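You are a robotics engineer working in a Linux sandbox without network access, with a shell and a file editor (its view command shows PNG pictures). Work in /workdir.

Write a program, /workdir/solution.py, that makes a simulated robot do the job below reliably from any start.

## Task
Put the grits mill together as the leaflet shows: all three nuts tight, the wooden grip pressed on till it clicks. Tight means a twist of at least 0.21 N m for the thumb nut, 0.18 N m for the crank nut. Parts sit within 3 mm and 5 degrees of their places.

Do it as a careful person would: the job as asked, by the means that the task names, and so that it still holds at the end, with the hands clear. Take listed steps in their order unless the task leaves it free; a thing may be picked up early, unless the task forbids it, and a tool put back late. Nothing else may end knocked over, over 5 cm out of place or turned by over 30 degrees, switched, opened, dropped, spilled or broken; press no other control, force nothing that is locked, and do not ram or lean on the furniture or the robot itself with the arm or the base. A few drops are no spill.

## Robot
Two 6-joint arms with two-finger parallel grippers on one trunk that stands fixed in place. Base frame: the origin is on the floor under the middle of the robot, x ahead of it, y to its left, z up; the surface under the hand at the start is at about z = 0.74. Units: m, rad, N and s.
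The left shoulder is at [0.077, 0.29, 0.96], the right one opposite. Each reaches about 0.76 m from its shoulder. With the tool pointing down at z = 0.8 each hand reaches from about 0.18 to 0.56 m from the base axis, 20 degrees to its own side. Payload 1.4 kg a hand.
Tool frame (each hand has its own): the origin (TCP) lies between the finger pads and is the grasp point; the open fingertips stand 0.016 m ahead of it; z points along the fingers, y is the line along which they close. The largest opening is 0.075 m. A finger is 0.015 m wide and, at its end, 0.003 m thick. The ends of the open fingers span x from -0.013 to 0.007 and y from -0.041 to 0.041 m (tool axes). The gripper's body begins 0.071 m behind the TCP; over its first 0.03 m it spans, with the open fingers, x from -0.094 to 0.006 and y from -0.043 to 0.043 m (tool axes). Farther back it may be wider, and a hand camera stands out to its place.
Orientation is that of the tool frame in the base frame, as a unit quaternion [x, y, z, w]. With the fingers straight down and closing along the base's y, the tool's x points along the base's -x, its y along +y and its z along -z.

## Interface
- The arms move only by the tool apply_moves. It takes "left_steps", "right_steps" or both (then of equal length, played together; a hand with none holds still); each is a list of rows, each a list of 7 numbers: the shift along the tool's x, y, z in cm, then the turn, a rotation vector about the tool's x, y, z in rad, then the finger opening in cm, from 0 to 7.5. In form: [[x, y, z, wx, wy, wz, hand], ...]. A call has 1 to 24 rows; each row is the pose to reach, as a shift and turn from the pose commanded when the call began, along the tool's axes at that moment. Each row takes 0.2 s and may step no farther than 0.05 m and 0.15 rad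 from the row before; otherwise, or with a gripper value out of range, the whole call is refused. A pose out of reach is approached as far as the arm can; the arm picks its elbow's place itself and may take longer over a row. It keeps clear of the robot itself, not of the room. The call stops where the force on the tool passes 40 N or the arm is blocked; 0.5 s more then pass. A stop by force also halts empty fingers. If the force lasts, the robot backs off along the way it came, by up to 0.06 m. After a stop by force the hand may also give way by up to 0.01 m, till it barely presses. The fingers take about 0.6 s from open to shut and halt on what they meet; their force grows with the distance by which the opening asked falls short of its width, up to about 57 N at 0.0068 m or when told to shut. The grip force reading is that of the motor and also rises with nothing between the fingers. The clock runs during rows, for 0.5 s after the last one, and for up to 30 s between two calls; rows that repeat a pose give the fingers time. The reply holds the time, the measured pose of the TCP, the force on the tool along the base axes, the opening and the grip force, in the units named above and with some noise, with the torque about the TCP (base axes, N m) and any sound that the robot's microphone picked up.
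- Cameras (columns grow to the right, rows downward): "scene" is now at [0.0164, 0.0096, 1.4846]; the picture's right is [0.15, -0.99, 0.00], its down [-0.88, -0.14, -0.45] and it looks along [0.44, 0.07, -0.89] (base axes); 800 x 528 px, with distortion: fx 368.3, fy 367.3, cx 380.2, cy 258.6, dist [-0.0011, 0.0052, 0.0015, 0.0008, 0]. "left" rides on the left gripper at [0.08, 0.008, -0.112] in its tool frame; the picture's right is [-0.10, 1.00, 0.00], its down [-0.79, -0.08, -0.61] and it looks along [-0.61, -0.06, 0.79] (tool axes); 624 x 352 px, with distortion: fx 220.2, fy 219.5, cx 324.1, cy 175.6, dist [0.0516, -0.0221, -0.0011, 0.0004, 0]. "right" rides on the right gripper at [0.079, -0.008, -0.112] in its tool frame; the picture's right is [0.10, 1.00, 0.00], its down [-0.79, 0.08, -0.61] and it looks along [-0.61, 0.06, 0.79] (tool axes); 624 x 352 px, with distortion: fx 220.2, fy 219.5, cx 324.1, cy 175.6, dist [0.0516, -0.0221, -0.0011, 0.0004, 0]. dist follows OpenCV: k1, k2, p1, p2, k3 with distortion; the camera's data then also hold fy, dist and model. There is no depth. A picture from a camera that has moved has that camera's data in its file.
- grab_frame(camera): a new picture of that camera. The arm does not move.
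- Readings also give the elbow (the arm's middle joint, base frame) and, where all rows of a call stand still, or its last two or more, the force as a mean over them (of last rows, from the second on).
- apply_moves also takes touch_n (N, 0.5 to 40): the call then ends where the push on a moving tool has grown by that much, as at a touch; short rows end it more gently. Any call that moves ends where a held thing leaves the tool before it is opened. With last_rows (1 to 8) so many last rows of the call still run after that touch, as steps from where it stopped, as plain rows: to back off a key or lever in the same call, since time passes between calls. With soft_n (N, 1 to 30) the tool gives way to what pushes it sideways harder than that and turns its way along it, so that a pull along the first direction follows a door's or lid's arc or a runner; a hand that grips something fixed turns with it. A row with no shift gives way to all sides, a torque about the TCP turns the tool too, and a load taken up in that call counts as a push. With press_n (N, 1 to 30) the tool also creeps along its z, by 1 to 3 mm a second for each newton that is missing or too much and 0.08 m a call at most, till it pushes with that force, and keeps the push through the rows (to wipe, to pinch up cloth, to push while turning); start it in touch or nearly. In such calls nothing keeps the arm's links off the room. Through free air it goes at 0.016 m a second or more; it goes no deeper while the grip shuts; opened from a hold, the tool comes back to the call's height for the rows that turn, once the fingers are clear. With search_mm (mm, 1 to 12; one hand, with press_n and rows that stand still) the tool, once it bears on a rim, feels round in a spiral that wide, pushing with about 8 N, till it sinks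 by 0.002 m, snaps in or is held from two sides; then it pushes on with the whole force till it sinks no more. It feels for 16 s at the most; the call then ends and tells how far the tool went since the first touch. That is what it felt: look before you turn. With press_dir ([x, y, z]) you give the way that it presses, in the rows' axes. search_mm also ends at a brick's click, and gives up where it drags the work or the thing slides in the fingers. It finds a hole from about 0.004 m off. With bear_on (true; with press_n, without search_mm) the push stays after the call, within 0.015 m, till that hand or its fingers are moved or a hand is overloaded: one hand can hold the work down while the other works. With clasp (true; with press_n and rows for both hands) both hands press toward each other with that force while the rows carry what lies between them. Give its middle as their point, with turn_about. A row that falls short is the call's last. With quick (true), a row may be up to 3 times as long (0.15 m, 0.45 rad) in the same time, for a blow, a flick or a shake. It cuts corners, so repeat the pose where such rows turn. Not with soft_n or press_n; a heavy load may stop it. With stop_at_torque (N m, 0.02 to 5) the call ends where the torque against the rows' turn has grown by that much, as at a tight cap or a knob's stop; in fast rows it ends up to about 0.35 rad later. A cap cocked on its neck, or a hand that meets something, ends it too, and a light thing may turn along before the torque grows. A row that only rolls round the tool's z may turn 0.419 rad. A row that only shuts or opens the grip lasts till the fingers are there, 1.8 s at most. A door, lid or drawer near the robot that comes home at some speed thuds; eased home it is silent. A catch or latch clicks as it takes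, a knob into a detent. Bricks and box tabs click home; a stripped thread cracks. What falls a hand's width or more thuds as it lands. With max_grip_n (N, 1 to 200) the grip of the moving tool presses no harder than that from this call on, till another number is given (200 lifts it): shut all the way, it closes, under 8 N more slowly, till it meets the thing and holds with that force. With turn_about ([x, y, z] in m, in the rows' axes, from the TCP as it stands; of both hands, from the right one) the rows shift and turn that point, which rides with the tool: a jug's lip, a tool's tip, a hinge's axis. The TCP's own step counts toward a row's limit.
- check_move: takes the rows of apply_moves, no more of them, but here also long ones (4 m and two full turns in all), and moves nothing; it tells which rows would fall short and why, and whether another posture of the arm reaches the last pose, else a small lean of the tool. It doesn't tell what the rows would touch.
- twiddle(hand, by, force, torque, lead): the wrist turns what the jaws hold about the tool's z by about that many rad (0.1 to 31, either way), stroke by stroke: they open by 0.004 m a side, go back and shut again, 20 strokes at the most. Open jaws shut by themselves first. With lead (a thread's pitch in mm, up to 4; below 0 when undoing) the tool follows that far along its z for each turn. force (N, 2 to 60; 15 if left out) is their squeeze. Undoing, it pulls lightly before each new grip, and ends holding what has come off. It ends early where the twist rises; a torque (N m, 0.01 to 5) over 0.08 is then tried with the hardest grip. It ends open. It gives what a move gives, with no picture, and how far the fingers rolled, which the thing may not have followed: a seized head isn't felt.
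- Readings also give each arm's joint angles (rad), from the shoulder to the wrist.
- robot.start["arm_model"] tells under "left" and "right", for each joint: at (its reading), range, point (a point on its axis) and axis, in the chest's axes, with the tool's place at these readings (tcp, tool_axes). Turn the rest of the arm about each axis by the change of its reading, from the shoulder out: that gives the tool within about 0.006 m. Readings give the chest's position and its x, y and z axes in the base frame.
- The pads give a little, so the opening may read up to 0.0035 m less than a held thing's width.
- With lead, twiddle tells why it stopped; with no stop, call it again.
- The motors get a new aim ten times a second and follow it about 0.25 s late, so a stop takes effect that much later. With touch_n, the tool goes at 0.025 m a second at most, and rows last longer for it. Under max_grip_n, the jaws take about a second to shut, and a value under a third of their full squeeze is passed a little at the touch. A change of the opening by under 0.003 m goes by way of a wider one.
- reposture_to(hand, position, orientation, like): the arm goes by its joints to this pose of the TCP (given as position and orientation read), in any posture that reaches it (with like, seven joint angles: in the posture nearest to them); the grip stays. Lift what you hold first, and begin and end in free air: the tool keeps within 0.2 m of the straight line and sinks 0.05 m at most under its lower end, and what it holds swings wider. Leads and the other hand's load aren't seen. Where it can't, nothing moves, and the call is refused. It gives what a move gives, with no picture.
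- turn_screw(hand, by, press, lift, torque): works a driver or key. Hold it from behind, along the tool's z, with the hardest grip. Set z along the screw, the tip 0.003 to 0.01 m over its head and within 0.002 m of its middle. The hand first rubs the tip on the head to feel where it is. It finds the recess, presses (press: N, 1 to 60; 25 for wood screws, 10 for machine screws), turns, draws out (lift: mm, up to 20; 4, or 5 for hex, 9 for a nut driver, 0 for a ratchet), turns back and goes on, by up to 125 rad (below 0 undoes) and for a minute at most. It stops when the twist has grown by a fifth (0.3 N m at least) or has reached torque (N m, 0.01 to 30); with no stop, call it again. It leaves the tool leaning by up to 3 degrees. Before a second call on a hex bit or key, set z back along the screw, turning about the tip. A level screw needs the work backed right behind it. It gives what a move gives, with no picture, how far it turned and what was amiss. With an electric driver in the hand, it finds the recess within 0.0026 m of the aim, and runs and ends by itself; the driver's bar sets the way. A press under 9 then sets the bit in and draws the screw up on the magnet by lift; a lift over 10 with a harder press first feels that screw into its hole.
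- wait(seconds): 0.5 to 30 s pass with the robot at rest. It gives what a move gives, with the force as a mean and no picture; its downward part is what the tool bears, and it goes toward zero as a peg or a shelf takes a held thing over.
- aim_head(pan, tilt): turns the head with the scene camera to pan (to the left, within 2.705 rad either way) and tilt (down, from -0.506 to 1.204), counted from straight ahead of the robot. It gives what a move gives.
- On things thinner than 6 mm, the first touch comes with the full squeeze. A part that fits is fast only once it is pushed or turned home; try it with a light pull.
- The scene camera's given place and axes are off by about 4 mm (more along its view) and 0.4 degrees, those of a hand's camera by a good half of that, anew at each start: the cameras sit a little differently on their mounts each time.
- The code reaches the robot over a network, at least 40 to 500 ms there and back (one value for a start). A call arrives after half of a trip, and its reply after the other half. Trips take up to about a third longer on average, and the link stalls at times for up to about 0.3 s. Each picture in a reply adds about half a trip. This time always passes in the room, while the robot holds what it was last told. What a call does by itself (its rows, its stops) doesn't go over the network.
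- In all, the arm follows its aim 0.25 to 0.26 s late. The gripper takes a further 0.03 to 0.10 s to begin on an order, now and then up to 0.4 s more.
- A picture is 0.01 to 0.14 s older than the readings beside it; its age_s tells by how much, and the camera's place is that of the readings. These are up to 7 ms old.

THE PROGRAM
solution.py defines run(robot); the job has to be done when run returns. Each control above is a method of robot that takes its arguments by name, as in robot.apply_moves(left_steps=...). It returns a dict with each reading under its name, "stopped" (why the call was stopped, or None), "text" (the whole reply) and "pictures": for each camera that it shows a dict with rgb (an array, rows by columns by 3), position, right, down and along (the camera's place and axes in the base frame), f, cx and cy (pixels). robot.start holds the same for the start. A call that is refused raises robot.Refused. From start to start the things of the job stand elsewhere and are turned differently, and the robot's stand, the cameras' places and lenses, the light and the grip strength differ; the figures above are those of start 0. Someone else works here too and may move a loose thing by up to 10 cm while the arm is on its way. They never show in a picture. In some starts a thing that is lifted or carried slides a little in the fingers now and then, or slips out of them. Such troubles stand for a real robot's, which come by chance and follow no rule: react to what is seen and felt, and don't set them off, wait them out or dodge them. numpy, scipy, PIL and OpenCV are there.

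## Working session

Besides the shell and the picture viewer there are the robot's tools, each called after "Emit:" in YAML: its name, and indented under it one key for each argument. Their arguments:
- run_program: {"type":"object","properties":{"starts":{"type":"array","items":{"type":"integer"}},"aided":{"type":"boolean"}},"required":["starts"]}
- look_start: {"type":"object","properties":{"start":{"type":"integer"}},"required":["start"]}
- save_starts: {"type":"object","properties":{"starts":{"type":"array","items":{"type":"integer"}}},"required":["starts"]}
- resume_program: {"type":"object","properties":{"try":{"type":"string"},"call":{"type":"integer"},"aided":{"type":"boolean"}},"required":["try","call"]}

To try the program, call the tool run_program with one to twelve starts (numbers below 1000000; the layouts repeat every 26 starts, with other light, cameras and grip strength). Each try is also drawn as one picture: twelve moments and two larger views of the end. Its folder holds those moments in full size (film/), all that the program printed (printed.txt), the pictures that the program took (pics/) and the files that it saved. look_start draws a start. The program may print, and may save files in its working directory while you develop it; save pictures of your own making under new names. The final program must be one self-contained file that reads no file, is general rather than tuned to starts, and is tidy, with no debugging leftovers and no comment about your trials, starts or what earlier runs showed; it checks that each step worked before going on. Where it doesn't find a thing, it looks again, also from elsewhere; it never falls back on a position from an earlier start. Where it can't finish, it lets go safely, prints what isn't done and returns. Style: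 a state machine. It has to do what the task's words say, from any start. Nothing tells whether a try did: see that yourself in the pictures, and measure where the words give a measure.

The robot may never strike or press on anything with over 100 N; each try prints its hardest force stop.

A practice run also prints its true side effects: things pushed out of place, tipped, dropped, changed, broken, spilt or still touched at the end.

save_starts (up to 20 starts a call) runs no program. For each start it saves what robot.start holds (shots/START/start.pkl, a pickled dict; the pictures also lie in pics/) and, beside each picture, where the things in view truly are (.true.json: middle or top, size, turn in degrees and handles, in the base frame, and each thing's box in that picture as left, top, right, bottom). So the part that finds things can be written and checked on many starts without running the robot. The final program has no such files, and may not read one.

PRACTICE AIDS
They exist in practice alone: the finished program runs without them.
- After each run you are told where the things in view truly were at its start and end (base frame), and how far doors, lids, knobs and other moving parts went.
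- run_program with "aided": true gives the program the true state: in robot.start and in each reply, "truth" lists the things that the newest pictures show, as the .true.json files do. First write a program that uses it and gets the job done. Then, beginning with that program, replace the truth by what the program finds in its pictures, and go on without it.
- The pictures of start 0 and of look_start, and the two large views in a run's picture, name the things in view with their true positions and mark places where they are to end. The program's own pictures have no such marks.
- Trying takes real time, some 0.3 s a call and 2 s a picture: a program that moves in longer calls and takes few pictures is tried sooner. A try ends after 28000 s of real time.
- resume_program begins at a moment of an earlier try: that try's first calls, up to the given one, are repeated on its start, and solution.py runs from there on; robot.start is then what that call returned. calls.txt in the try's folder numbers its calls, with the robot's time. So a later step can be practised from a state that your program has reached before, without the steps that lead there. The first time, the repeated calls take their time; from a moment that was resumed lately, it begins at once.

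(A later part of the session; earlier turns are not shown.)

View /workdir/v/a.png

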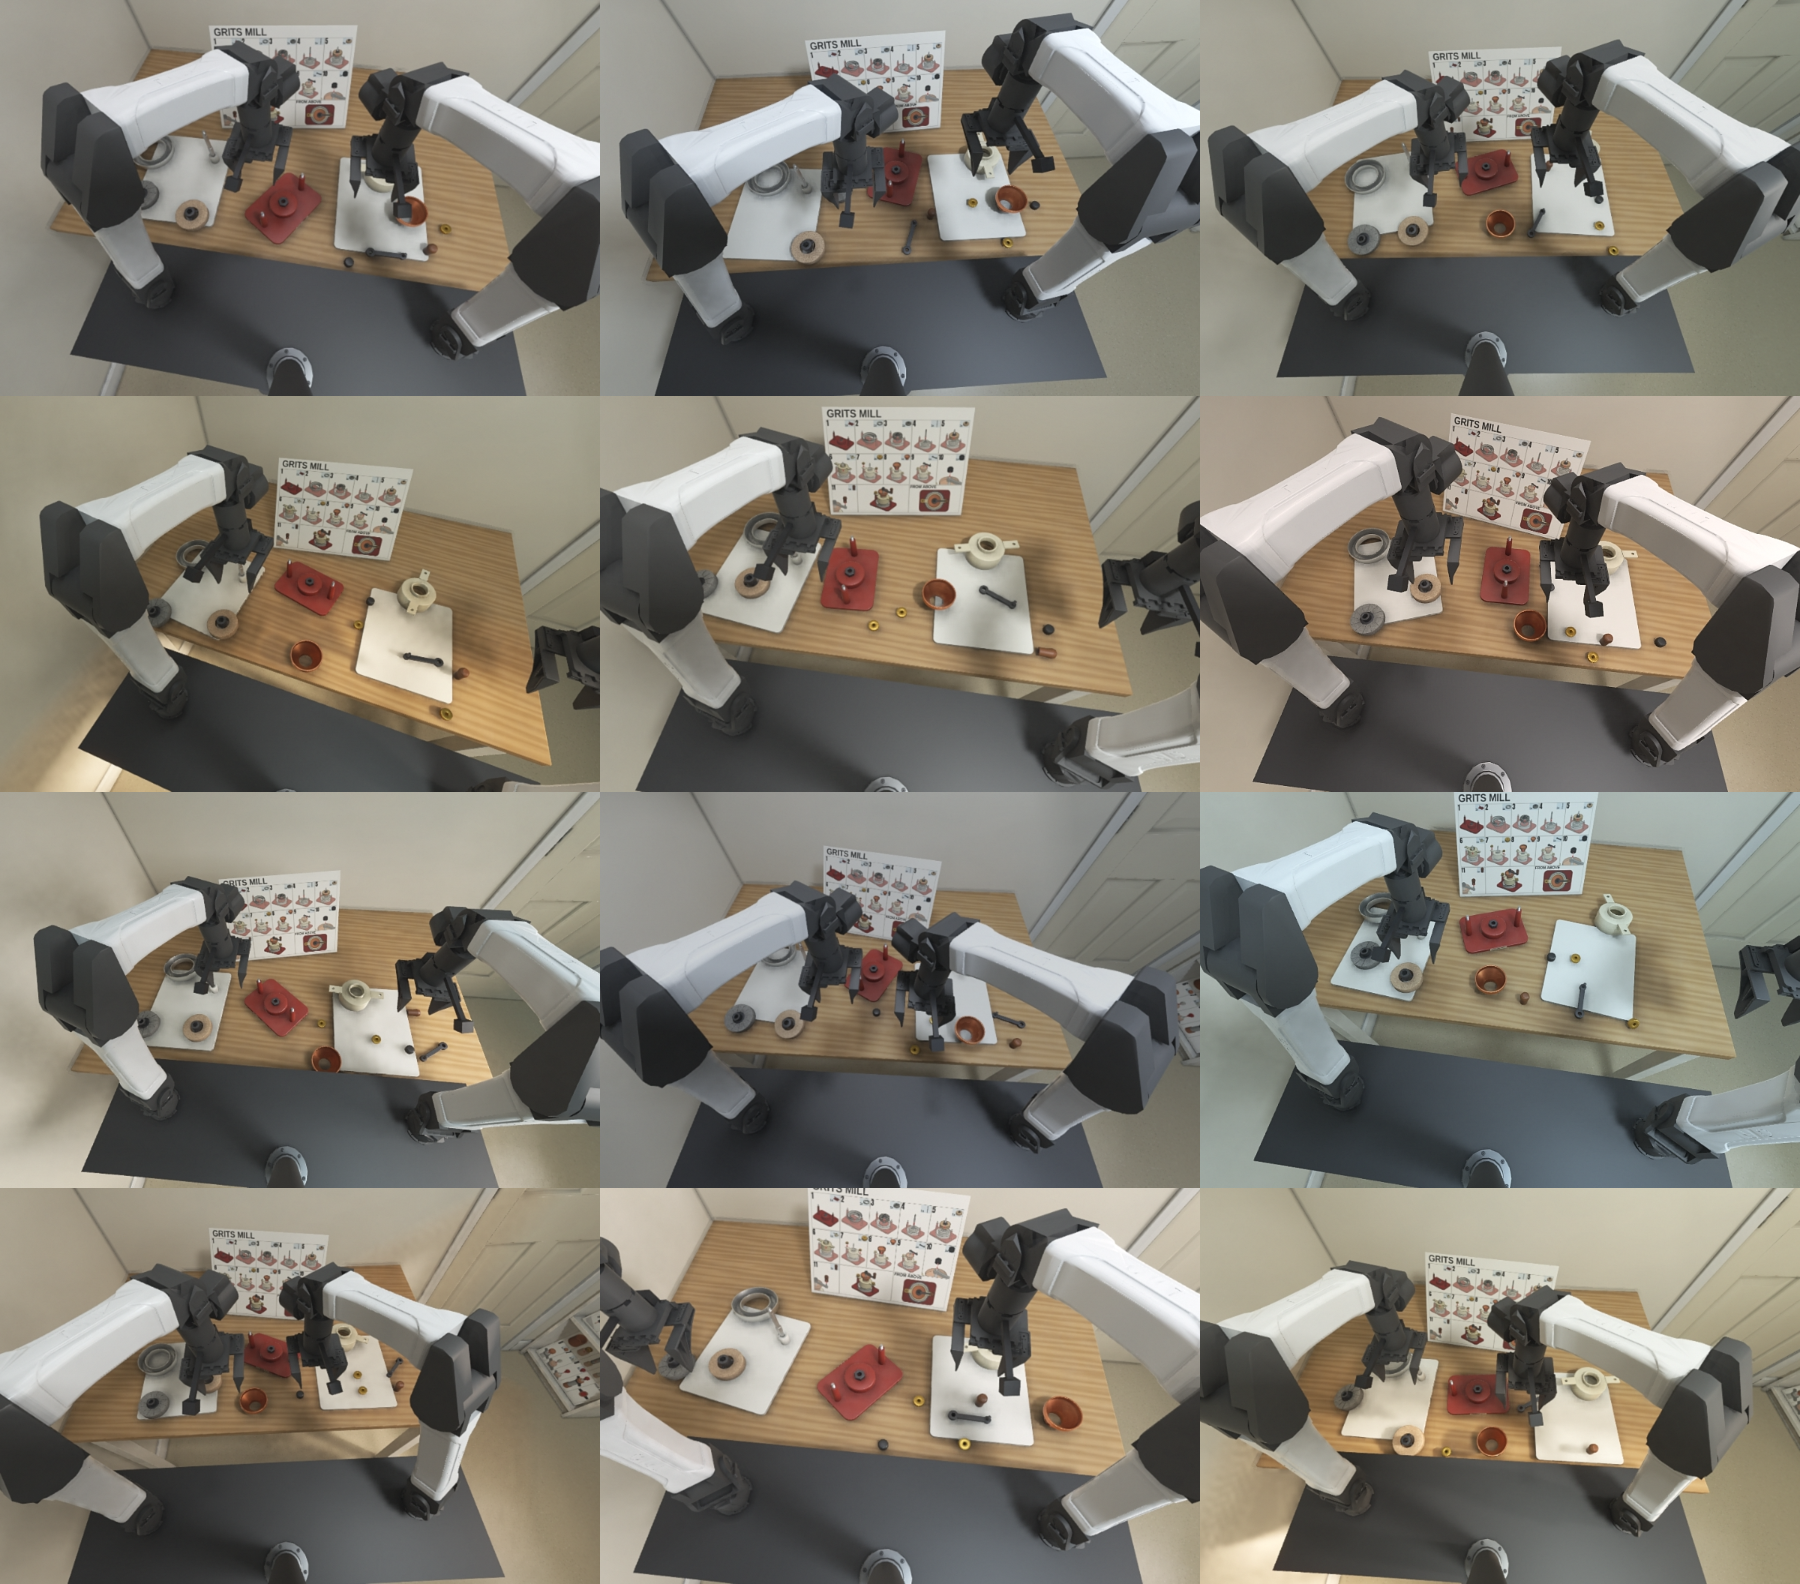

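```bash
cd /workdir; python3 -c "
import cv2, numpy as np, json, pickle
from collections import defaultdict
D=defaultdict(list)
for i in list(range(26)):
    t=json.load(open(f'shots/{i}/pics/000_scene.true.json'))['things']
    for x in t: D[x['name']].append((i,x['tilt'],x['foot_top_z'],x['size']))
for k,v in D.items():
    print(k, set(tuple(a[3]) for a in v)); print('   ', ' '.join('%d:%d/%.3f'%(a[0],a[1],a[2][0]) for a in v))
for i in list(range(28))+[52]:
    d=pickle.load(open(f'shots/{i}/start.pkl','rb'))
    print(i,d['left_position'],d['left_orientation'],d['right_position'],d['right_orientation'],d['head pan, tilt'],d['pictures']['scene']['f'],d['pictures']['left']['f'])
im=cv2.imread('shots/10/pics/000_scene.png')[0:180,260:490]
im2=cv2.imread('shots/4/pics/000_scene.png')[0:180,280:510]
cv2.imwrite('v/a.png',cv2.resize(np.hstack([im,im2]),None,fx=4,fy=4,interpolation=cv2.INTER_CUBIC))
"
```

```text
grits mill base {(0.2, 0.144, 0.097)}
    0:0/0.740 1:0/0.740 2:0/0.740 3:0/0.740 4:0/0.740 5:0/0.740 6:0/0.740 7:0/0.740 8:0/0.740 9:0/0.740 10:0/0.740 11:0/0.740 12:0/0.740 13:0/0.740 14:0/0.740 15:0/0.740 16:0/0.740 17:0/0.740 18:0/0.740 19:0/0.740 20:0/0.740 21:0/0.740 22:0/0.740 23:0/0.740 24:0/0.740 25:0/0.740
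meal pan {(0.132, 0.132, 0.022)}
    0:0/0.750 1:0/0.750 2:0/0.750 3:0/0.750 4:0/0.750 5:0/0.750 6:8/0.736 7:0/0.750 8:8/0.736 9:0/0.750 10:8/0.739 11:0/0.750 12:7/0.738 13:0/0.750 14:0/0.740 15:0/0.750 16:0/0.750 17:0/0.750 18:7/0.737 19:0/0.750 20:0/0.750 21:0/0.750 22:0/0.750 23:0/0.750 24:8/0.737 25:0/0.750
bed stone {(0.09, 0.09, 0.034)}
    0:0/0.750 1:0/0.740 2:11/0.737 3:12/0.737 4:9/0.739 5:0/0.750 6:0/0.750 7:11/0.737 8:0/0.750 9:0/0.750 10:7/0.738 11:11/0.739 12:9/0.739 13:10/0.739 14:8/0.738 15:0/0.750 16:0/0.750 17:8/0.740 18:0/0.750 19:9/0.740 20:11/0.738 21:0/0.750 22:0/0.750 23:11/0.738 24:0/0.750 25:0/0.750
mill spindle {(0.016, 0.014, 0.143)}
    0:0/0.750 1:0/0.750 2:0/0.750 3:0/0.750 4:0/0.750 5:0/0.750 6:0/0.750 7:0/0.750 8:0/0.750 9:0/0.750 10:0/0.750 11:0/0.750 12:0/0.750 13:0/0.750 14:0/0.750 15:0/0.750 16:0/0.750 17:0/0.750 18:0/0.750 19:0/0.750 20:0/0.750 21:0/0.750 22:0/0.750 23:0/0.750 24:0/0.750 25:0/0.750
runner stone {(0.09, 0.09, 0.038)}
    0:0/0.750 1:0/0.750 2:10/0.737 3:0/0.750 4:0/0.750 5:0/0.750 6:0/0.750 7:13/0.737 8:0/0.750 9:0/0.750 10:0/0.750 11:13/0.736 12:0/0.750 13:11/0.740 14:0/0.750 15:7/0.738 16:0/0.740 17:0/0.750 18:0/0.750 19:0/0.750 20:0/0.750 21:12/0.737 22:0/0.740 23:0/0.750 24:10/0.738 25:0/0.750
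stone case {(0.182, 0.102, 0.058)}
    0:0/0.750 1:0/0.750 2:11/0.730 3:0/0.750 4:0/0.750 5:0/0.750 6:0/0.750 7:9/0.732 8:8/0.733 9:0/0.750 10:0/0.750 11:0/0.750 12:0/0.750 13:0/0.750 14:0/0.750 15:0/0.750 16:0/0.750 17:0/0.750 18:0/0.750 19:0/0.750 20:0/0.750 21:0/0.750 22:0/0.750 23:0/0.750 24:9/0.732 25:0/0.750
hopper {(0.086, 0.086, 0.054)}
    0:0/0.750 1:0/0.750 2:0/0.740 3:0/0.740 4:0/0.750 5:0/0.740 6:0/0.740 7:0/0.750 8:0/0.740 9:0/0.740 10:0/0.740 11:0/0.740 12:0/0.740 13:0/0.750 14:0/0.750 15:0/0.740 16:0/0.740 17:0/0.740 18:0/0.740 19:0/0.750 20:63/0.714 21:0/0.740 22:0/0.740 23:0/0.750 24:0/0.740 25:0/0.740
mill crank {(0.105, 0.024, 0.028)}
    0:0/0.750 1:0/0.740 2:0/0.750 3:0/0.750 4:0/0.750 5:24/0.738 6:0/0.740 7:0/0.740 8:0/0.750 9:8/0.739 10:0/0.750 11:11/0.739 12:0/0.740 13:0/0.750 14:0/0.750 15:0/0.740 16:0/0.750 17:0/0.740 18:0/0.750 19:8/0.739 20:0/0.740 21:25/0.739 22:0/0.750 23:0/0.740 24:0/0.740 25:0/0.750
thumb nut {(0.028, 0.028, 0.015)}
    0:0/0.740 0:0/0.740 1:0/0.750 1:0/0.740 2:0/0.740 2:0/0.750 3:0/0.740 3:0/0.740 4:0/0.740 4:0/0.740 5:0/0.740 5:0/0.750 6:0/0.740 6:0/0.750 7:0/0.750 7:0/0.740 8:0/0.750 8:49/0.732 9:0/0.750 9:0/0.750 10:0/0.740 10:16/0.737 11:0/0.740 11:0/0.740 12:90/0.737 12:0/0.740 13:0/0.740 13:0/0.750 14:0/0.740 14:0/0.740 15:16/0.737 15:42/0.732 16:0/0.740 16:0/0.740 17:0/0.750 17:0/0.740 18:0/0.740 18:48/0.733 19:0/0.740 19:0/0.740 20:0/0.750 20:18/0.736 21:0/0.740 21:0/0.740 22:0/0.740 22:0/0.740 23:0/0.740 23:0/0.740 24:0/0.740 24:0/0.740 25:0/0.740 25:0/0.740
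crank nut {(0.026, 0.026, 0.016)}
    0:0/0.740 1:0/0.740 2:0/0.750 3:0/0.750 4:0/0.740 5:0/0.740 6:0/0.750 7:0/0.740 8:0/0.750 9:0/0.740 10:0/0.740 12:0/0.740 13:0/0.750 14:0/0.740 15:0/0.740 16:180/0.740 17:0/0.750 18:0/0.750 19:0/0.740 20:0/0.750 21:0/0.740 22:0/0.740 23:0/0.740 24:0/0.750 25:0/0.740
crank grip {(0.026, 0.026, 0.041)}
    0:0/0.750 1:0/0.740 2:0/0.750 3:0/0.740 4:85/0.734 5:0/0.750 6:86/0.732 7:0/0.740 8:0/0.740 9:0/0.740 10:0/0.750 11:0/0.750 12:0/0.750 13:0/0.750 14:0/0.740 15:0/0.750 16:0/0.750 17:0/0.750 18:0/0.740 19:0/0.740 20:0/0.740 21:0/0.740 22:0/0.750 23:0/0.750 24:0/0.750 25:0/0.740
white board {(0.25, 0.3, 0.04), (0.25, 0.3, 0.01)}
    0:0/0.740 0:0/0.740 1:0/0.740 1:0/0.740 2:0/0.740 2:0/0.740 3:0/0.740 3:0/0.740 4:0/0.740 4:0/0.740 5:0/0.740 5:0/0.740 6:0/0.740 6:0/0.740 7:0/0.740 7:0/0.740 8:0/0.740 8:0/0.740 9:0/0.740 9:0/0.740 10:0/0.740 10:0/0.740 11:0/0.740 11:0/0.740 12:0/0.740 12:0/0.740 13:0/0.740 13:0/0.740 14:0/0.740 14:0/0.740 15:0/0.740 15:0/0.740 16:0/0.740 16:0/0.740 17:0/0.740 17:0/0.740 18:0/0.740 18:0/0.740 19:0/0.740 19:0/0.740 20:0/0.740 20:0/0.740 21:0/0.740 21:0/0.740 22:0/0.740 22:0/0.740 23:0/0.740 23:0/0.740 24:0/0.740 24:0/0.740 25:0/0.740 25:0/0.740
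leaflet {(0.42, 0.193, 0.265)}
    0:0/0.740 2:0/0.740 6:0/0.740 11:0/0.740
0 [0.3101, 0.1221, 0.9666] [0.005, 1.0, 0.001, 0.001] [0.306, -0.1291, 0.9663] [-0.007, 1.0, 0.004, -0.002] [0.152, 1.107] 368.3 220.2
1 [0.27, 0.0379, 0.9684] [0.007, 1.0, 0.0, 0.004] [0.3091, -0.2452, 1.0173] [-0.003, 1.0, 0.005, 0.001] [-0.061, 1.084] 355.1 220.2
2 [0.3145, 0.1091, 0.9665] [0.006, 1.0, -0.003, -0.005] [0.2896, -0.1635, 1.0166] [-0.003, 1.0, 0.004, -0.004] [-0.01, 1.096] 329.9 220.2
3 [0.3106, 0.2439, 1.0019] [0.002, 1.0, -0.004, 0.001] [0.2931, -0.4078, 0.9639] [0.006, 1.0, -0.001, -0.01] [0.328, 0.979] 364.0 220.2
4 [0.3303, 0.2169, 0.9663] [0.003, 1.0, -0.001, 0.0] [0.2972, -0.4039, 0.9634] [0.004, 1.0, -0.002, -0.007] [0.129, 1.058] 412.9 220.2
5 [0.2985, 0.1497, 1.0188] [0.003, 1.0, -0.004, -0.002] [0.3075, -0.1235, 0.9672] [-0.006, 1.0, 0.006, -0.003] [0.108, 1.065] 375.3 220.2
6 [0.3443, 0.1885, 0.9664] [0.005, 1.0, -0.005, -0.003] [0.3064, -0.2969, 0.9635] [-0.009, 1.0, 0.006, 0.002] [0.079, 1.005] 317.2 220.2
7 [0.301, 0.1396, 0.9881] [0.005, 1.0, -0.006, -0.001] [0.2644, -0.0706, 0.9656] [-0.007, 1.0, -0.003, 0.003] [0.044, 1.018] 332.6 220.2
8 [0.3385, 0.2025, 0.9663] [0.003, 1.0, -0.005, 0.0] [0.2723, -0.4504, 1.0063] [0.003, 1.0, -0.002, 0.0] [0.134, 1.084] 386.9 220.2
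9 [0.2971, 0.1416, 1.0047] [0.006, 1.0, 0.0, -0.01] [0.3206, -0.0877, 0.9667] [-0.008, 1.0, -0.002, 0.001] [-0.051, 1.04] 334.1 220.2
10 [0.2598, 0.4605, 0.9656] [-0.005, 1.0, -0.003, -0.009] [0.3073, -0.14, 0.9925] [-0.003, 1.0, 0.004, 0.012] [0.106, 1.105] 412.2 220.2
11 [0.3201, 0.2307, 0.965] [0.004, 1.0, 0.0, -0.001] [0.2649, -0.0592, 0.9656] [-0.008, 1.0, 0.0, 0.002] [0.058, 1.059] 335.3 220.2
12 [0.2888, 0.4199, 0.9638] [-0.006, 1.0, 0.002, -0.007] [0.3317, -0.2133, 0.9934] [-0.002, 1.0, 0.004, -0.001] [-0.019, 1.037] 410.4 220.2
13 [0.3197, 0.2346, 0.9659] [0.003, 1.0, 0.004, 0.003] [0.3172, -0.0995, 0.9665] [-0.008, 1.0, 0.0, 0.001] [0.194, 1.014] 353.8 220.2
14 [0.3407, 0.2014, 0.9658] [0.002, 1.0, 0.006, -0.001] [0.2693, -0.4507, 0.9637] [0.005, 1.0, -0.002, -0.009] [-0.239, 1.031] 324.3 220.2
15 [0.2481, 0.4818, 0.9915] [-0.006, 1.0, 0.003, -0.001] [0.3112, -0.1154, 0.966] [-0.005, 1.0, 0.004, -0.003] [0.26, 1.038] 342.9 220.2
16 [0.2681, 0.0563, 0.9665] [0.005, 1.0, 0.002, 0.004] [0.3028, -0.2522, 0.9661] [-0.004, 1.0, 0.006, 0.0] [-0.106, 1.1] 402.4 220.2
17 [0.3253, 0.2253, 0.9656] [0.003, 1.0, 0.003, 0.001] [0.3208, -0.0861, 0.9661] [-0.008, 1.0, -0.001, 0.0] [0.147, 1.065] 318.2 220.2
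18 [0.2976, 0.151, 1.0026] [0.003, 1.0, -0.005, -0.003] [0.3174, -0.0975, 0.9667] [-0.008, 1.0, 0.001, 0.001] [0.047, 1.052] 407.6 220.2
19 [0.301, 0.1427, 0.9664] [0.003, 1.0, -0.004, -0.003] [0.2595, -0.4651, 1.0009] [0.004, 1.0, -0.003, -0.001] [0.061, 1.044] 425.4 220.2
20 [0.3023, 0.1422, 0.966] [0.002, 1.0, -0.004, -0.002] [0.3088, -0.1199, 0.9673] [-0.004, 1.0, 0.006, -0.002] [0.213, 1.126] 366.0 220.2
21 [0.2945, 0.1546, 1.0064] [0.003, 1.0, -0.005, -0.004] [0.3154, -0.1004, 0.967] [-0.007, 1.0, 0.005, -0.003] [-0.056, 1.098] 359.7 220.2
22 [0.2848, 0.1755, 0.9975] [0.005, 1.0, 0.003, 0.002] [0.2653, -0.0555, 0.9896] [-0.008, 1.0, 0.002, 0.0] [0.171, 1.098] 410.9 220.2
23 [0.3483, 0.1893, 0.9662] [0.003, 1.0, 0.004, 0.003] [0.314, -0.1091, 0.9661] [-0.008, 1.0, -0.002, 0.001] [0.199, 1.073] 316.2 220.2
24 [0.3198, 0.2328, 0.9647] [0.003, 1.0, 0.003, -0.002] [0.2917, -0.4143, 0.9647] [0.006, 1.0, -0.001, -0.006] [0.188, 1.072] 385.4 220.2
25 [0.3226, 0.2262, 0.9908] [0.002, 1.0, -0.005, -0.001] [0.2565, -0.0866, 1.0153] [-0.007, 1.0, 0.004, -0.002] [0.161, 1.066] 313.2 220.2
26 [0.3032, 0.1343, 1.0011] [0.005, 1.0, -0.004, -0.003] [0.3063, -0.1278, 0.9666] [-0.007, 1.0, 0.004, -0.002] [0.25, 1.114] 389.0 220.2
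27 [0.2693, 0.0452, 0.9682] [0.007, 1.0, 0.001, 0.005] [0.2903, -0.2673, 0.9664] [-0.003, 1.0, 0.005, 0.002] [-0.087, 1.1] 406.6 220.2
52 [0.3486, 0.1862, 0.9666] [0.003, 1.0, 0.002, 0.002] [0.3164, -0.1025, 0.9667] [-0.008, 1.0, 0.0, 0.001] [0.143, 1.11] 431.2 220.2
```

View /workdir/v/a.png

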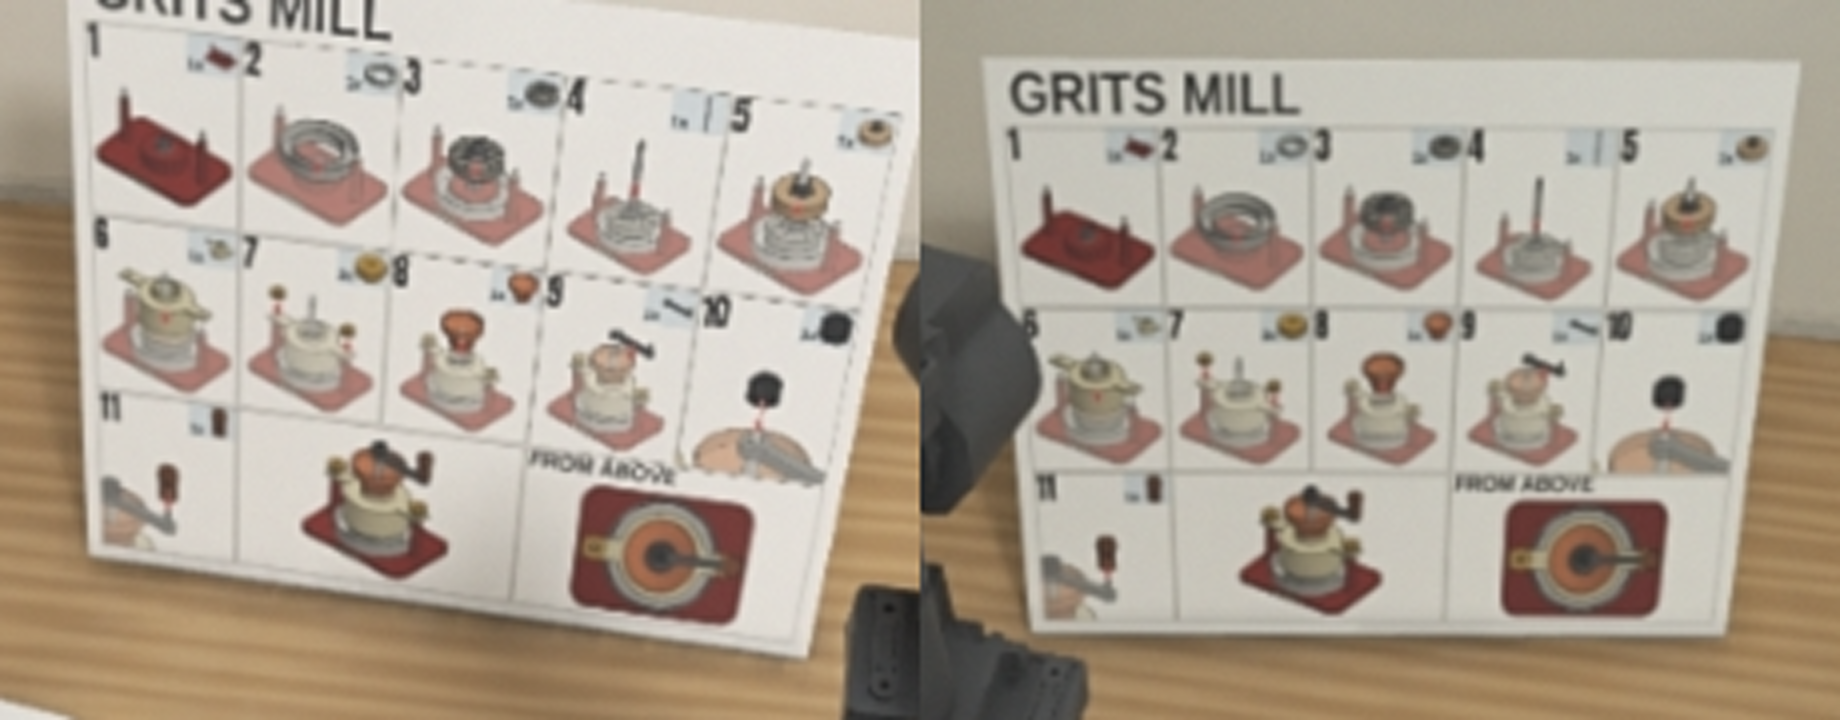

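```bash
cd /workdir; mkdir -p dev; cat > dev/lib0.py <<'EOF'
import numpy as np, time, pickle
from scipy.spatial.transform import Rotation as Rot

def pose(r, h):
    T=np.eye(4); T[:3,:3]=Rot.from_quat(r[h+'_orientation']).as_matrix(); T[:3,3]=r[h+'_position']; return T
def down(p, yaw=0., pitch=0., roll=0.):
    T=np.eye(4); T[:3,:3]=(Rot.from_euler('z',yaw)*Rot.from_euler('y',np.pi-pitch)*Rot.from_euler('x',roll)).as_matrix(); T[:3,3]=p; return T
class Arm:
    def __init__(s, robot, h):
        s.robot=robot; s.h=h; s.cmd=pose(robot.start,h); s.w=7.5; s.r=robot.start
    def go(s, T, w=None, v=0.03, om=0.12, hold=1, **kw):
        if w is not None: s.w=w
        while True:
            D=np.linalg.inv(s.cmd)@T; rv=Rot.from_matrix(D[:3,:3]).as_rotvec(); t=D[:3,3]
            n=int(max(1,np.ceil(np.linalg.norm(t)/v),np.ceil(np.linalg.norm(rv)/om)))
            m=min(n,24-hold)
            rows=[[*(t*100*i/n),*(rv*i/n),s.w] for i in range(1,m+1)]
            if m==n: rows+= [rows[-1]]*hold
            r=s.robot.apply_moves(**{s.h+'_steps':[[float(x) for x in a] for a in rows]},**kw)
            E=np.eye(4); E[:3,:3]=Rot.from_rotvec(rv*m/n).as_matrix(); E[:3,3]=t*m/n
            s.cmd=s.cmd@E; s.r=r
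            if m==n or r['stopped']: break
        P=pose(r,s.h)
        print(s.h,'t',r['t'],'cmd',s.cmd[:3,3].round(4),'err mm',((P[:3,3]-s.cmd[:3,3])*1000).round(1),'deg',np.degrees(Rot.from_matrix(P[:3,:3]@s.cmd[:3,:3].T).as_rotvec()).round(2),r['stopped'],r[h_(s,'wrist_force')],r[h_(s,'joint angles')])
        return r
def h_(s,k): return s.h+'_'+k
def lookat(h, target, dist, yaw, pitch):
    # tool pose putting target on the camera's line a little above the picture's middle
    T=down([0,0,0],yaw,pitch)
    c=np.array([0.08,0.008 if h=='left' else -0.008,-0.112]); a=np.array([-0.35,-0.04 if h=='left' else 0.04,0.93])
    T[:3,3]=np.array(target)-T[:3,:3]@(c+a*dist); return T
EOF
cat dev/lib0.py > solution.py; cat >> solution.py <<'EOF'
def run(robot):
    print(robot.start.keys()); print(robot.start.get('truth'))
    print([a for a in dir(robot) if not a.startswith('_')])
    L=Arm(robot,'left'); R=Arm(robot,'right')
    tr={t['name']:np.array(t['centre']) for t in robot.start['truth']}
    t0=time.time()
    r=R.go(down([0.3,-0.45,1.0])); print(r['text'], r.keys(), r['pictures'].keys(), time.time()-t0)
    def pic(c):
        t0=time.time(); r=robot.grab_frame(camera=c); print('pic',c,r['t'] if 't' in r else None,time.time()-t0); return r
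    L.go(down([0.58,0.2,0.93],0,0.5)); r=pic('left'); print(r['text'], r.keys()); print(r.get('truth'))
    L.go(down([0.6,0.03,0.93],0,0.5)); pic('left')
    L.go(down([0.45,0.1,0.98],0,0.0))
    for n,yaw in [('grits mill base',-0.6),('runner stone',0),('bed stone',0.6),('meal pan',0.5)]:
        for pit in (0.3,0.0):
            T=lookat('left',tr[n],0.17,yaw,pit); T[2,3]=max(T[2,3],0.87 if 'base' in n else 0.82)
            L.go(T); pic('left')
        T=L.cmd.copy(); T[2,3]=0.95; L.go(T)
    L.go(down([0.3,0.45,1.0]))
    pic('scene')
EOF
```

```text
(no output)
```

Emit:
run_program:
  starts: [0]
  aided: true

```text
start 0: the program ran to its end; ended at 34 s after 28 calls; force stops 0; side effects: none; picture: runs/003_start0/film.png
truly, at the start (base frame, m): grits mill base middle [0.347, 0.074, 0.789], turned -34.0 degrees; meal pan middle [0.474, 0.516, 0.761], turned 105.0 degrees; bed stone middle [0.317, 0.49, 0.767], turned 29.0 degrees; mill spindle middle [0.474, 0.313, 0.821], turned -89.0 degrees; runner stone middle [0.277, 0.324, 0.769], turned -77.0 degrees; stone case middle [0.483, -0.205, 0.779], turned -90.0 degrees; hopper middle [0.361, -0.27, 0.777], turned 153.0 degrees; mill crank middle [0.246, -0.216, 0.764], turned -89.0 degrees; thumb nut middle [0.344, -0.382, 0.747], turned 30.0 degrees; thumb nut middle [0.57, -0.164, 0.747], turned -134.0 degrees; crank nut middle [0.212, -0.122, 0.748], turned 1.0 degrees; crank grip middle [0.271, -0.326, 0.77], turned 6.0 degrees; white board middle [0.395, -0.205, 0.745], turned -90.0 degrees; white board middle [0.402, 0.392, 0.76], turned -89.0 degrees; leaflet middle [0.734, 0.133, 0.873], turned -82.0 degrees
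truly, at the end (base frame, m): grits mill base middle [0.347, 0.074, 0.789], turned -34.0 degrees; meal pan middle [0.474, 0.516, 0.761], turned 105.0 degrees; bed stone middle [0.317, 0.49, 0.767], turned 29.0 degrees; mill spindle middle [0.474, 0.313, 0.821], turned -89.0 degrees; runner stone middle [0.277, 0.324, 0.769], turned -77.0 degrees; stone case middle [0.483, -0.205, 0.779], turned -90.0 degrees; hopper middle [0.361, -0.27, 0.777], turned 153.0 degrees; mill crank middle [0.246, -0.216, 0.764], turned -89.0 degrees; thumb nut middle [0.344, -0.382, 0.747], turned 30.0 degrees; thumb nut middle [0.57, -0.164, 0.747], turned -134.0 degrees; crank nut middle [0.212, -0.122, 0.748], turned 1.0 degrees; crank grip middle [0.271, -0.326, 0.77], turned 6.0 degrees; white board middle [0.402, 0.392, 0.76], turned -89.0 degrees; white board middle [0.395, -0.205, 0.745], turned -90.0 degrees
 -15.5] deg [ 0.46 -3.55  0.34] None [3.0, -0.7, 0.9] [0.312, 0.787, 0.0, 0.78, 1.517, 1.599, 0.318]
left t 11.2 cmd [0.3512 0.0696 0.87  ] err mm [ 11.1  65.6 -18.1] deg [ 1.17 -2.04  1.02] None [1.9, -0.5, -0.8] [0.515, 0.264, 0.0, 2.049, 0.508, 1.585, -0.075]
pic left None 1.5278477668762207
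left t 12.7 cmd [0.3632 0.0614 0.87  ] err mm [13.  61.2 -9.6] deg [-1.35 -4.38 -0.21] None [-1.7, 1.4, 0.9] [0.529, 0.518, 0.0, 1.641, 0.906, 1.59, -0.075]
pic left None 0.6451029777526855
left t 14.2 cmd [0.3632 0.0614 0.95  ] err mm [  7.7  61.9 -19.7] deg [-0.37 -2.76  0.05] None [0.1, -0.7, -0.5] [0.534, 0.469, 0.0, 1.433, 1.194, 1.592, -0.066]
left t 17.1 cmd [0.283  0.3228 0.82  ] err mm [ 17.8  63.6 -13.7] deg [ 0.33 -3.54  0.86] None [0.5, -0.4, 1.5] [-0.365, 0.052, 0.0, 2.536, 0.209, 1.454, -0.332]
pic left None 1.2372677326202393
left t 18.6 cmd [0.2975 0.3228 0.82  ] err mm [ 17.6  61.5 -15.9] deg [-0.46 -4.93 -0.23] None [-0.7, 0.4, -0.5] [-0.291, 0.307, 0.0, 2.213, 0.543, 1.538, -0.295]
pic left None 0.7394986152648926
left t 20.5 cmd [0.2975 0.3228 0.95  ] err mm [  8.5  59.4 -23.8] deg [-0.92 -3.32 -0.  ] None [-0.1, -0.4, -0.1] [-0.293, 0.086, 0.0, 1.943, 1.063, 1.539, -0.293]
left t 22.9 cmd [0.3226 0.4924 0.82  ] err mm [ 10.3  57.5 -16.2] deg [-0.11 -2.46 -0.75] None [-1.0, -1.4, -0.4] [-0.759, 0.445, 0.0, 2.018, 0.354, 1.491, -0.155]
pic left None 1.2191872596740723
left t 24.3 cmd [0.3346 0.5006 0.82  ] err mm [ 17.3  63.  -11.4] deg [ 0.29 -4.83 -0.16] None [-1.7, -0.5, 0.1] [-0.742, 0.714, 0.0, 1.541, 0.82, 1.517, -0.141]
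pic left None 0.6396968364715576
left t 26.2 cmd [0.3346 0.5006 0.95  ] err mm [ 10.   57.9 -26.8] deg [-1.4  -2.83  0.17] None [0.5, 0.5, -0.7] [-0.744, 0.609, 0.0, 1.251, 1.26, 1.518, -0.14]
left t 28.4 cmd [0.4798 0.5178 0.82  ] err mm [10.5 59.8 -1.4] deg [-0.4  -2.87 -0.36] None [-1.9, -1.7, 0.9] [-0.586, 0.916, 0.0, 1.138, 0.749, 1.511, -0.077]
pic left None 1.2040581703186035
left t 29.7 cmd [0.4926 0.5248 0.82  ] err mm [12.3 60.8 -3.4] deg [  3.54 -11.06  -0.02] None [-3.2, -1.8, -1.1] [-0.581, 1.311, 0.0, 0.37, 1.265, 1.517, -0.075]
pic left None 0.6575593948364258
left t 30.8 cmd [0.4926 0.5248 0.95  ] err mm [   1.4   53.6 -120.6] deg [ 2.13 -8.8   0.15] None [0.7, 1.3, -0.9] [-0.581, 1.332, 0.0, 0.276, 1.386, 1.518, -0.075]
left t 33.2 cmd [0.3  0.45 1.  ] err mm [  -2.7   50.  -143.1] deg [ 2.75 -8.83  0.69] None [1.8, 1.2, -0.5] [-0.646, 0.244, 0.0, 2.04, 0.703, 1.517, -0.63]
pic scene None 1.3418025970458984
```

```bash
cd /workdir/runs/003_start0; ls . pics film; cat calls.txt | cut -c1-200 | head -12; cut -c1-900 printed.txt | head -70
```

```text
.:
calls.txt
film
film.png
pics
printed.txt
solution.py

film:
00_0s.png
01_6s.png
02_6s.png
03_11s.png
04_17s.png
05_17s.png
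06_23s.png
07_23s.png
08_28s.png
09_33s.png
10_33s.png
11_34s.png

pics:
000_left.json
000_left.png
000_right.json
000_right.png
000_scene.json
000_scene.png
004_left.json
004_left.png
006_left.json
006_left.png
010_left.json
010_left.png
012_left.json
012_left.png
016_left.json
016_left.png
018_left.json
018_left.png
022_left.json
022_left.png
024_left.json
024_left.png
028_left.json
028_left.png
030_left.json
030_left.png
033_scene.json
033_scene.png
1 3.0 s apply_moves
2 6.0 s apply_moves
3 6.0 s grab_frame
4 7.4 s apply_moves
5 7.5 s grab_frame
6 9.3 s apply_moves
7 11.2 s apply_moves
8 11.3 s grab_frame
9 12.7 s apply_moves
10 12.8 s grab_frame
11 14.2 s apply_moves
12 17.1 s apply_moves
dict_keys(['stopped', 'text', 't', 'left_position', 'left_orientation', 'left_wrist_force', 'left_torque', 'left_grip_width', 'left_grip_force', 'left_joint angles', 'left_elbow', 'right_position', 'right_orientation', 'right_wrist_force', 'right_torque', 'right_grip_width', 'right_grip_force', 'right_joint angles', 'right_elbow', 'chest position', 'chest axes', 'head pan, tilt', 'truth', 'pictures', 'arm_model'])
[{'name': 'grits mill base', 'centre': [0.347, 0.074, 0.789], 'size': [0.2, 0.144, 0.097], 'yaw': -34.0, 'tilt': 0, 'foot_top_z': [0.74, 0.837]}, {'name': 'meal pan', 'centre': [0.474, 0.516, 0.761], 'size': [0.132, 0.132, 0.022], 'yaw': 105.0, 'tilt': 0, 'foot_top_z': [0.75, 0.772]}, {'name': 'bed stone', 'centre': [0.317, 0.49, 0.767], 'size': [0.09, 0.09, 0.034], 'yaw': 29.0, 'tilt': 0, 'foot_top_z': [0.75, 0.784]}, {'name': 'mill spindle', 'centre': [0.474, 0.313, 0.821], 'size': [0.016, 0.014, 0.143], 'yaw': -89.0, 'tilt': 0, 'foot_top_z': [0.75, 0.893]}, {'name': 'runner stone', 'centre': [0.277, 0.324, 0.769], 'size': [0.09, 0.09, 0.038], 'yaw': -77.0, 'tilt': 0, 'foot_top_z':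 [0.75, 0.788]}, {'name': 'stone case', 'centre': [0.483, -0.205, 0.779], 'size': [0.182, 0.102, 0.058], 'yaw': -90.0, 'tilt': 0, 'foot_top_z': [0.75, 0.808]}, {'name': 'hopper', 'centre': [0.361, -0.27, 0.77
['Refused', 'start']
right t 3.0 cmd [ 0.3  -0.45  1.  ] err mm [-2.5  1.1  0.1] deg [-0.57 -0.34 -0.57] None [-1.9, 0.7, -0.4] [-0.483, 0.169, 0.0, 1.56, 1.401, 1.578, -0.473]
t: 3.0
left_position: [0.3101, 0.1219, 0.9666]
left_orientation: [0.005, 1.0, 0.001, 0.001]
left_wrist_force: [-0.1, -0.2, -1.4]
left_torque: [-0.01, 0.0, 0.01]
left_grip_width: 0.0749
left_grip_force: 0.1
left_joint angles: [0.546, 0.274, 0.0, 1.564, 1.302, 1.574, 0.536]
left_elbow: [0.138, 0.2506, 1.2148]
right_position: [0.2975, -0.4489, 1.0001]
right_orientation: [0.005, 1.0, -0.005, 0.003]
right_wrist_force: [-1.9, 0.7, -0.4]
right_torque: [-0.04, 0.04, -0.05]
right_grip_width: 0.0751
right_grip_force: 0.0
right_joint angles: [-0.483, 0.169, 0.0, 1.56, 1.401, 1.578, -0.473]
right_elbow: [0.1151, -0.3313, 1.2185]
right joints allow a turn about the tool's z of: [2.618, -1.571]
chest position: [-0.0001, -0.0001, 0.9601]
chest axes: [[1.0, 0.0, 0.0], [0.0, 1.0, 0.0], [0.0, 0.0, 1.0]]
head pan, tilt: [0.152, 1.107] dict_keys(['stopped', 'text', 't', 'left_position', 'left_orientation', 'left_wrist_force', 'left_torque', 'left_grip_width', 'left_grip_force', 'left_joint angles', 'left_elbow', 'right_position', 'right_orientation', 'right_wrist_force', 'right_torque', 'right_grip_width', 'right_grip_force', 'right_joint angles', 'right_elbow', "right joints allow a turn about the tool's z of", 'chest position', 'chest axes', 'head pan, tilt', 'truth', 'pictures']) dict_keys([]) 2.152273654937744
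left t 6.0 cmd [0.58 0.2  0.93] err mm [-5.4 -1.5  3.7] deg [-0.56  0.27 -0.14] None [-3.4, 0.7, -0.8] [0.208, 0.738, 0.0, 1.028, 0.887, 1.66, 0.187]
pic left None 1.3459413051605225
taken dict_keys(['stopped', 'text', 'taken', 'truth', 'pictures'])
[{'name': 'grits mill base', 'centre': [0.347, 0.074, 0.789], 'size': [0.2, 0.144, 0.097], 'yaw': -34.0, 'tilt': 0, 'foot_top_z': [0.74, 0.837]}, {'name': 'meal pan', 'centre': [0.474, 0.516, 0.761], 'size': [0.132, 0.132, 0.022], 'yaw': 105.0, 'tilt': 0, 'foot_top_z': [0.75, 0.772]}, {'name': 'bed stone', 'centre': [0.317, 0.49, 0.767], 'size': [0.09, 0.09, 0.034], 'yaw': 29.0, 'tilt': 0, 'foot_top_z': [0.75, 0.784]}, {'name': 'mill spindle', 'centre': [0.474, 0.313, 0.821], 'size': [0.016, 0.014, 0.143], 'yaw': -89.0, 'tilt': 0, 'foot_top_z': [0.75, 0.893]}, {'name': 'runner stone', 'centre': [0.277, 0.324, 0.769], 'size': [0.09, 0.09, 0.038], 'yaw': -77.0, 'tilt': 0, 'foot_top_z': [0.75, 0.788]}, {'name': 'stone case', 'centre': [0.483, -0.205, 0.779], 'size': [0.182, 0.102, 0.058], 'yaw': -90.0, 'tilt': 0, 'foot_top_z': [0.75, 0.808]}, {'name': 'hopper', 'centre': [0.361, -0.27, 0.77
left t 7.4 cmd [0.6  0.03 0.93] err mm [-6.9 64.9  3.2] deg [-0.99 -1.15 -1.2 ] None [-0.9, 1.2, -0.1] [0.391, 1.126, 0.0, 0.316, 1.204, 1.738, 0.332]
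pic left None 0.6623220443725586
left t 9.3 cmd [0.45 0.1  0.98] err mm [ 10.5  61.1 -15.5] deg [ 0.46 -3.55  0.34] None [3.0, -0.7, 0.9] [0.312, 0.787, 0.0, 0.78, 1.517, 1.599, 0.318]
left t 11.2 cmd [0.3512 0.0696 0.87  ] err mm [ 11.1  65.6 -18.1] deg [ 1.17 -2.04  1.02] None [1.9, -0.5, -0.8] [0.515, 0.264, 0.0, 2.049, 0.508, 1.585, -0.075]
pic left None 1.5278477668762207
left t 12.7 cmd [0.3632 0.0614 0.87  ] err mm [13.  61.2 -9.6] deg [-1.35 -4.38 -0.21] None [-1.7, 1.4, 0.9] [0.529, 0.518, 0.0, 1.641, 0.906, 1.59, -0.075]
pic left None 0.6451029777526855
left t 14.2 cmd [0.3632 0.0614 0.95  ] err mm [  7.7  61.9 -19.7] deg [-0.37 -2.76  0.05] None [0.1, -0.7, -0.5] [0.534, 0.469, 0.0, 1.433, 1.194, 1.592, -0.066]
left t 17.1 cmd [0.283  0.3228 0.82  ] err mm [ 17.8  63.6 -13.7] deg [ 0.33 -3.54  0.86] None [0.5, -0.4, 1.5] [-0.365, 0.052, 0.0, 2.536, 0.209, 1.454, -0.332]
pic left None 1.2372677326202393
left t 18.6 cmd [0.2975 0.3228 0.82  ] err mm [ 17.6  61.5 -15.9] deg [-0.46 -4.93 -0.23] None [-0.7, 0.4, -0.5] [-0.291, 0.307, 0.0, 2.213, 0.543, 1.538, -0.295]
pic left None 0.7394986152648926
left t 20.5 cmd [0.2975 0.3228 0.95  ] err mm [  8.5  59.4 -23.8] deg [-0.92 -3.32 -0.  ] None [-0.1, -0.4, -0.1] [-0.293, 0.086, 0.0, 1.943, 1.063, 1.539, -0.293]
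left t 22.9 cmd [0.3226 0.4924 0.82  ] err mm [ 10.3  57.5 -16.2] deg [-0.11 -2.46 -0.75] None [-1.0, -1.4, -0.4] [-0.759, 0.445, 0.0, 2.018, 0.354, 1.491, -0.155]
pic left None 1.2191872596740723
left t 24.3 cmd [0.3346 0.5006 0.82  ] err mm [ 17.3  63.  -11.4] deg [ 0.29 -4.83 -0.16] None [-1.7, -0.5, 0.1] [-0.742, 0.714, 0.0, 1.541, 0.82, 1.517, -0.141]
pic left None 0.6396968364715576
left t 26.2 cmd [0.3346 0.5006 0.95  ] err mm [ 10.   57.9 -26.8] deg [-1.4  -2.83  0.17] None [0.5, 0.5, -0.7] [-0.744, 0.609, 0.0, 1.251, 1.26, 1.518, -0.14]
left t 28.4 cmd [0.4798 0.5178 0.82  ] err mm [10.5 59.8 -1.4] deg [-0.4  -2.87 -0.36] None [-1.9, -1.7, 0.9] [-0.586, 0.916, 0.0, 1.138, 0.749, 1.511, -0.077]
pic left None 1.2040581703186035
left t 29.7 cmd [0.4926 0.5248 0.82  ] err mm [12.3 60.8 -3.4] deg [  3.54 -11.06  -0.02] None [-3.2, -1.8, -1.1] [-0.581, 1.311, 0.0, 0.37, 1.265, 1.517, -0.075]
pic left None 0.6575593948364258
left t 30.8 cmd [0.4926 0.5248 0.95  ] err mm [   1.4   53.6 -120.6] deg [ 2.13 -8.8   0.15] None [0.7, 1.3, -0.9] [-0.581, 1.332, 0.0, 0.276, 1.386, 1.518, -0.075]
left t 33.2 cmd [0.3  0.45 1.  ] err mm [  -2.7   50.  -143.1] deg [ 2.75 -8.83  0.69] None [1.8, 1.2, -0.5] [-0.646, 0.244, 0.0, 2.04, 0.703, 1.517, -0.63]
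pic scene None 1.3418025970458984
```

View /workdir/runs/003_start0/film.png

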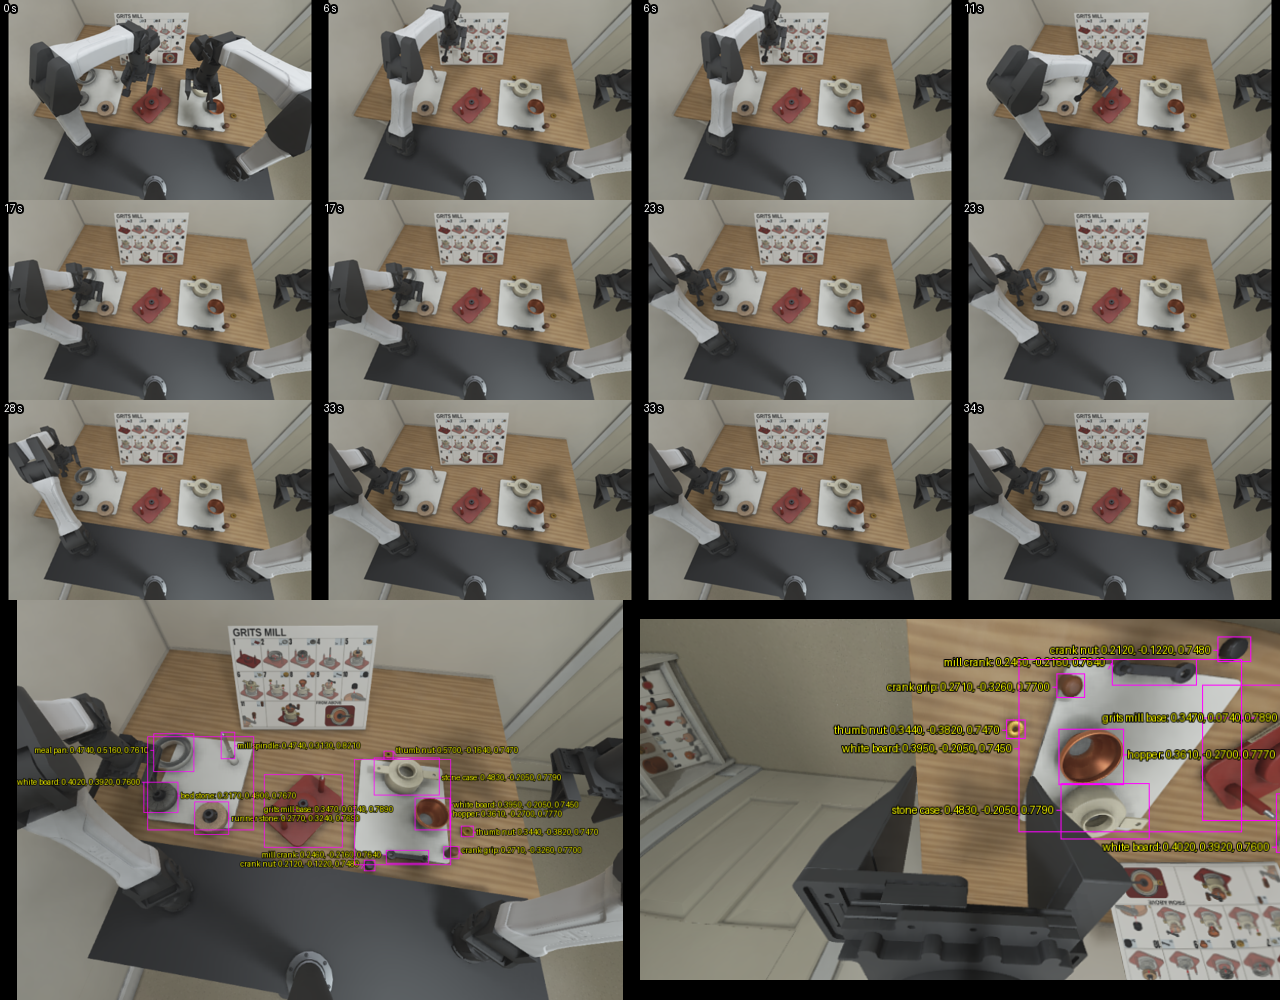

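```bash
cd /workdir; cat > dev/mont.py <<'EOF'
import sys, cv2, numpy as np
# usage: mont.py cols scale rot180 files...
c=int(sys.argv[1]); s=float(sys.argv[2]); rot=int(sys.argv[3]); ims=[]
for f in sys.argv[4:]:
    crop=None
    if ':' in f: f,cr=f.split(':'); crop=[int(x) for x in cr.split(',')]
    im=cv2.imread(f)
    if crop: im=im[crop[1]:crop[3],crop[0]:crop[2]]
    if rot and 'scene' not in f: im=im[::-1,::-1]
    im=cv2.resize(im,None,fx=s,fy=s,interpolation=cv2.INTER_CUBIC if s>=1 else cv2.INTER_AREA)
    cv2.putText(im,f.split('/')[-1][:-4],(4,14),0,0.5,(0,255,255),1); ims.append(im)
H=max(i.shape[0] for i in ims); W=max(i.shape[1] for i in ims)
out=np.zeros((H*((len(ims)+c-1)//c),W*c,3),np.uint8)
for k,i in enumerate(ims): out[k//c*H:k//c*H+i.shape[0],k%c*W:k%c*W+i.shape[1]]=i
import os
cv2.imwrite(os.environ.get('O','/workdir/v/a.png'),out)
EOF
P=runs/003_start0/pics; python3 dev/mont.py 2 1.5 1 $P/004_left.png $P/006_left.png $P/010_left.png $P/016_left.png $P/022_left.png $P/028_left.png
```

```text
(no output)
```

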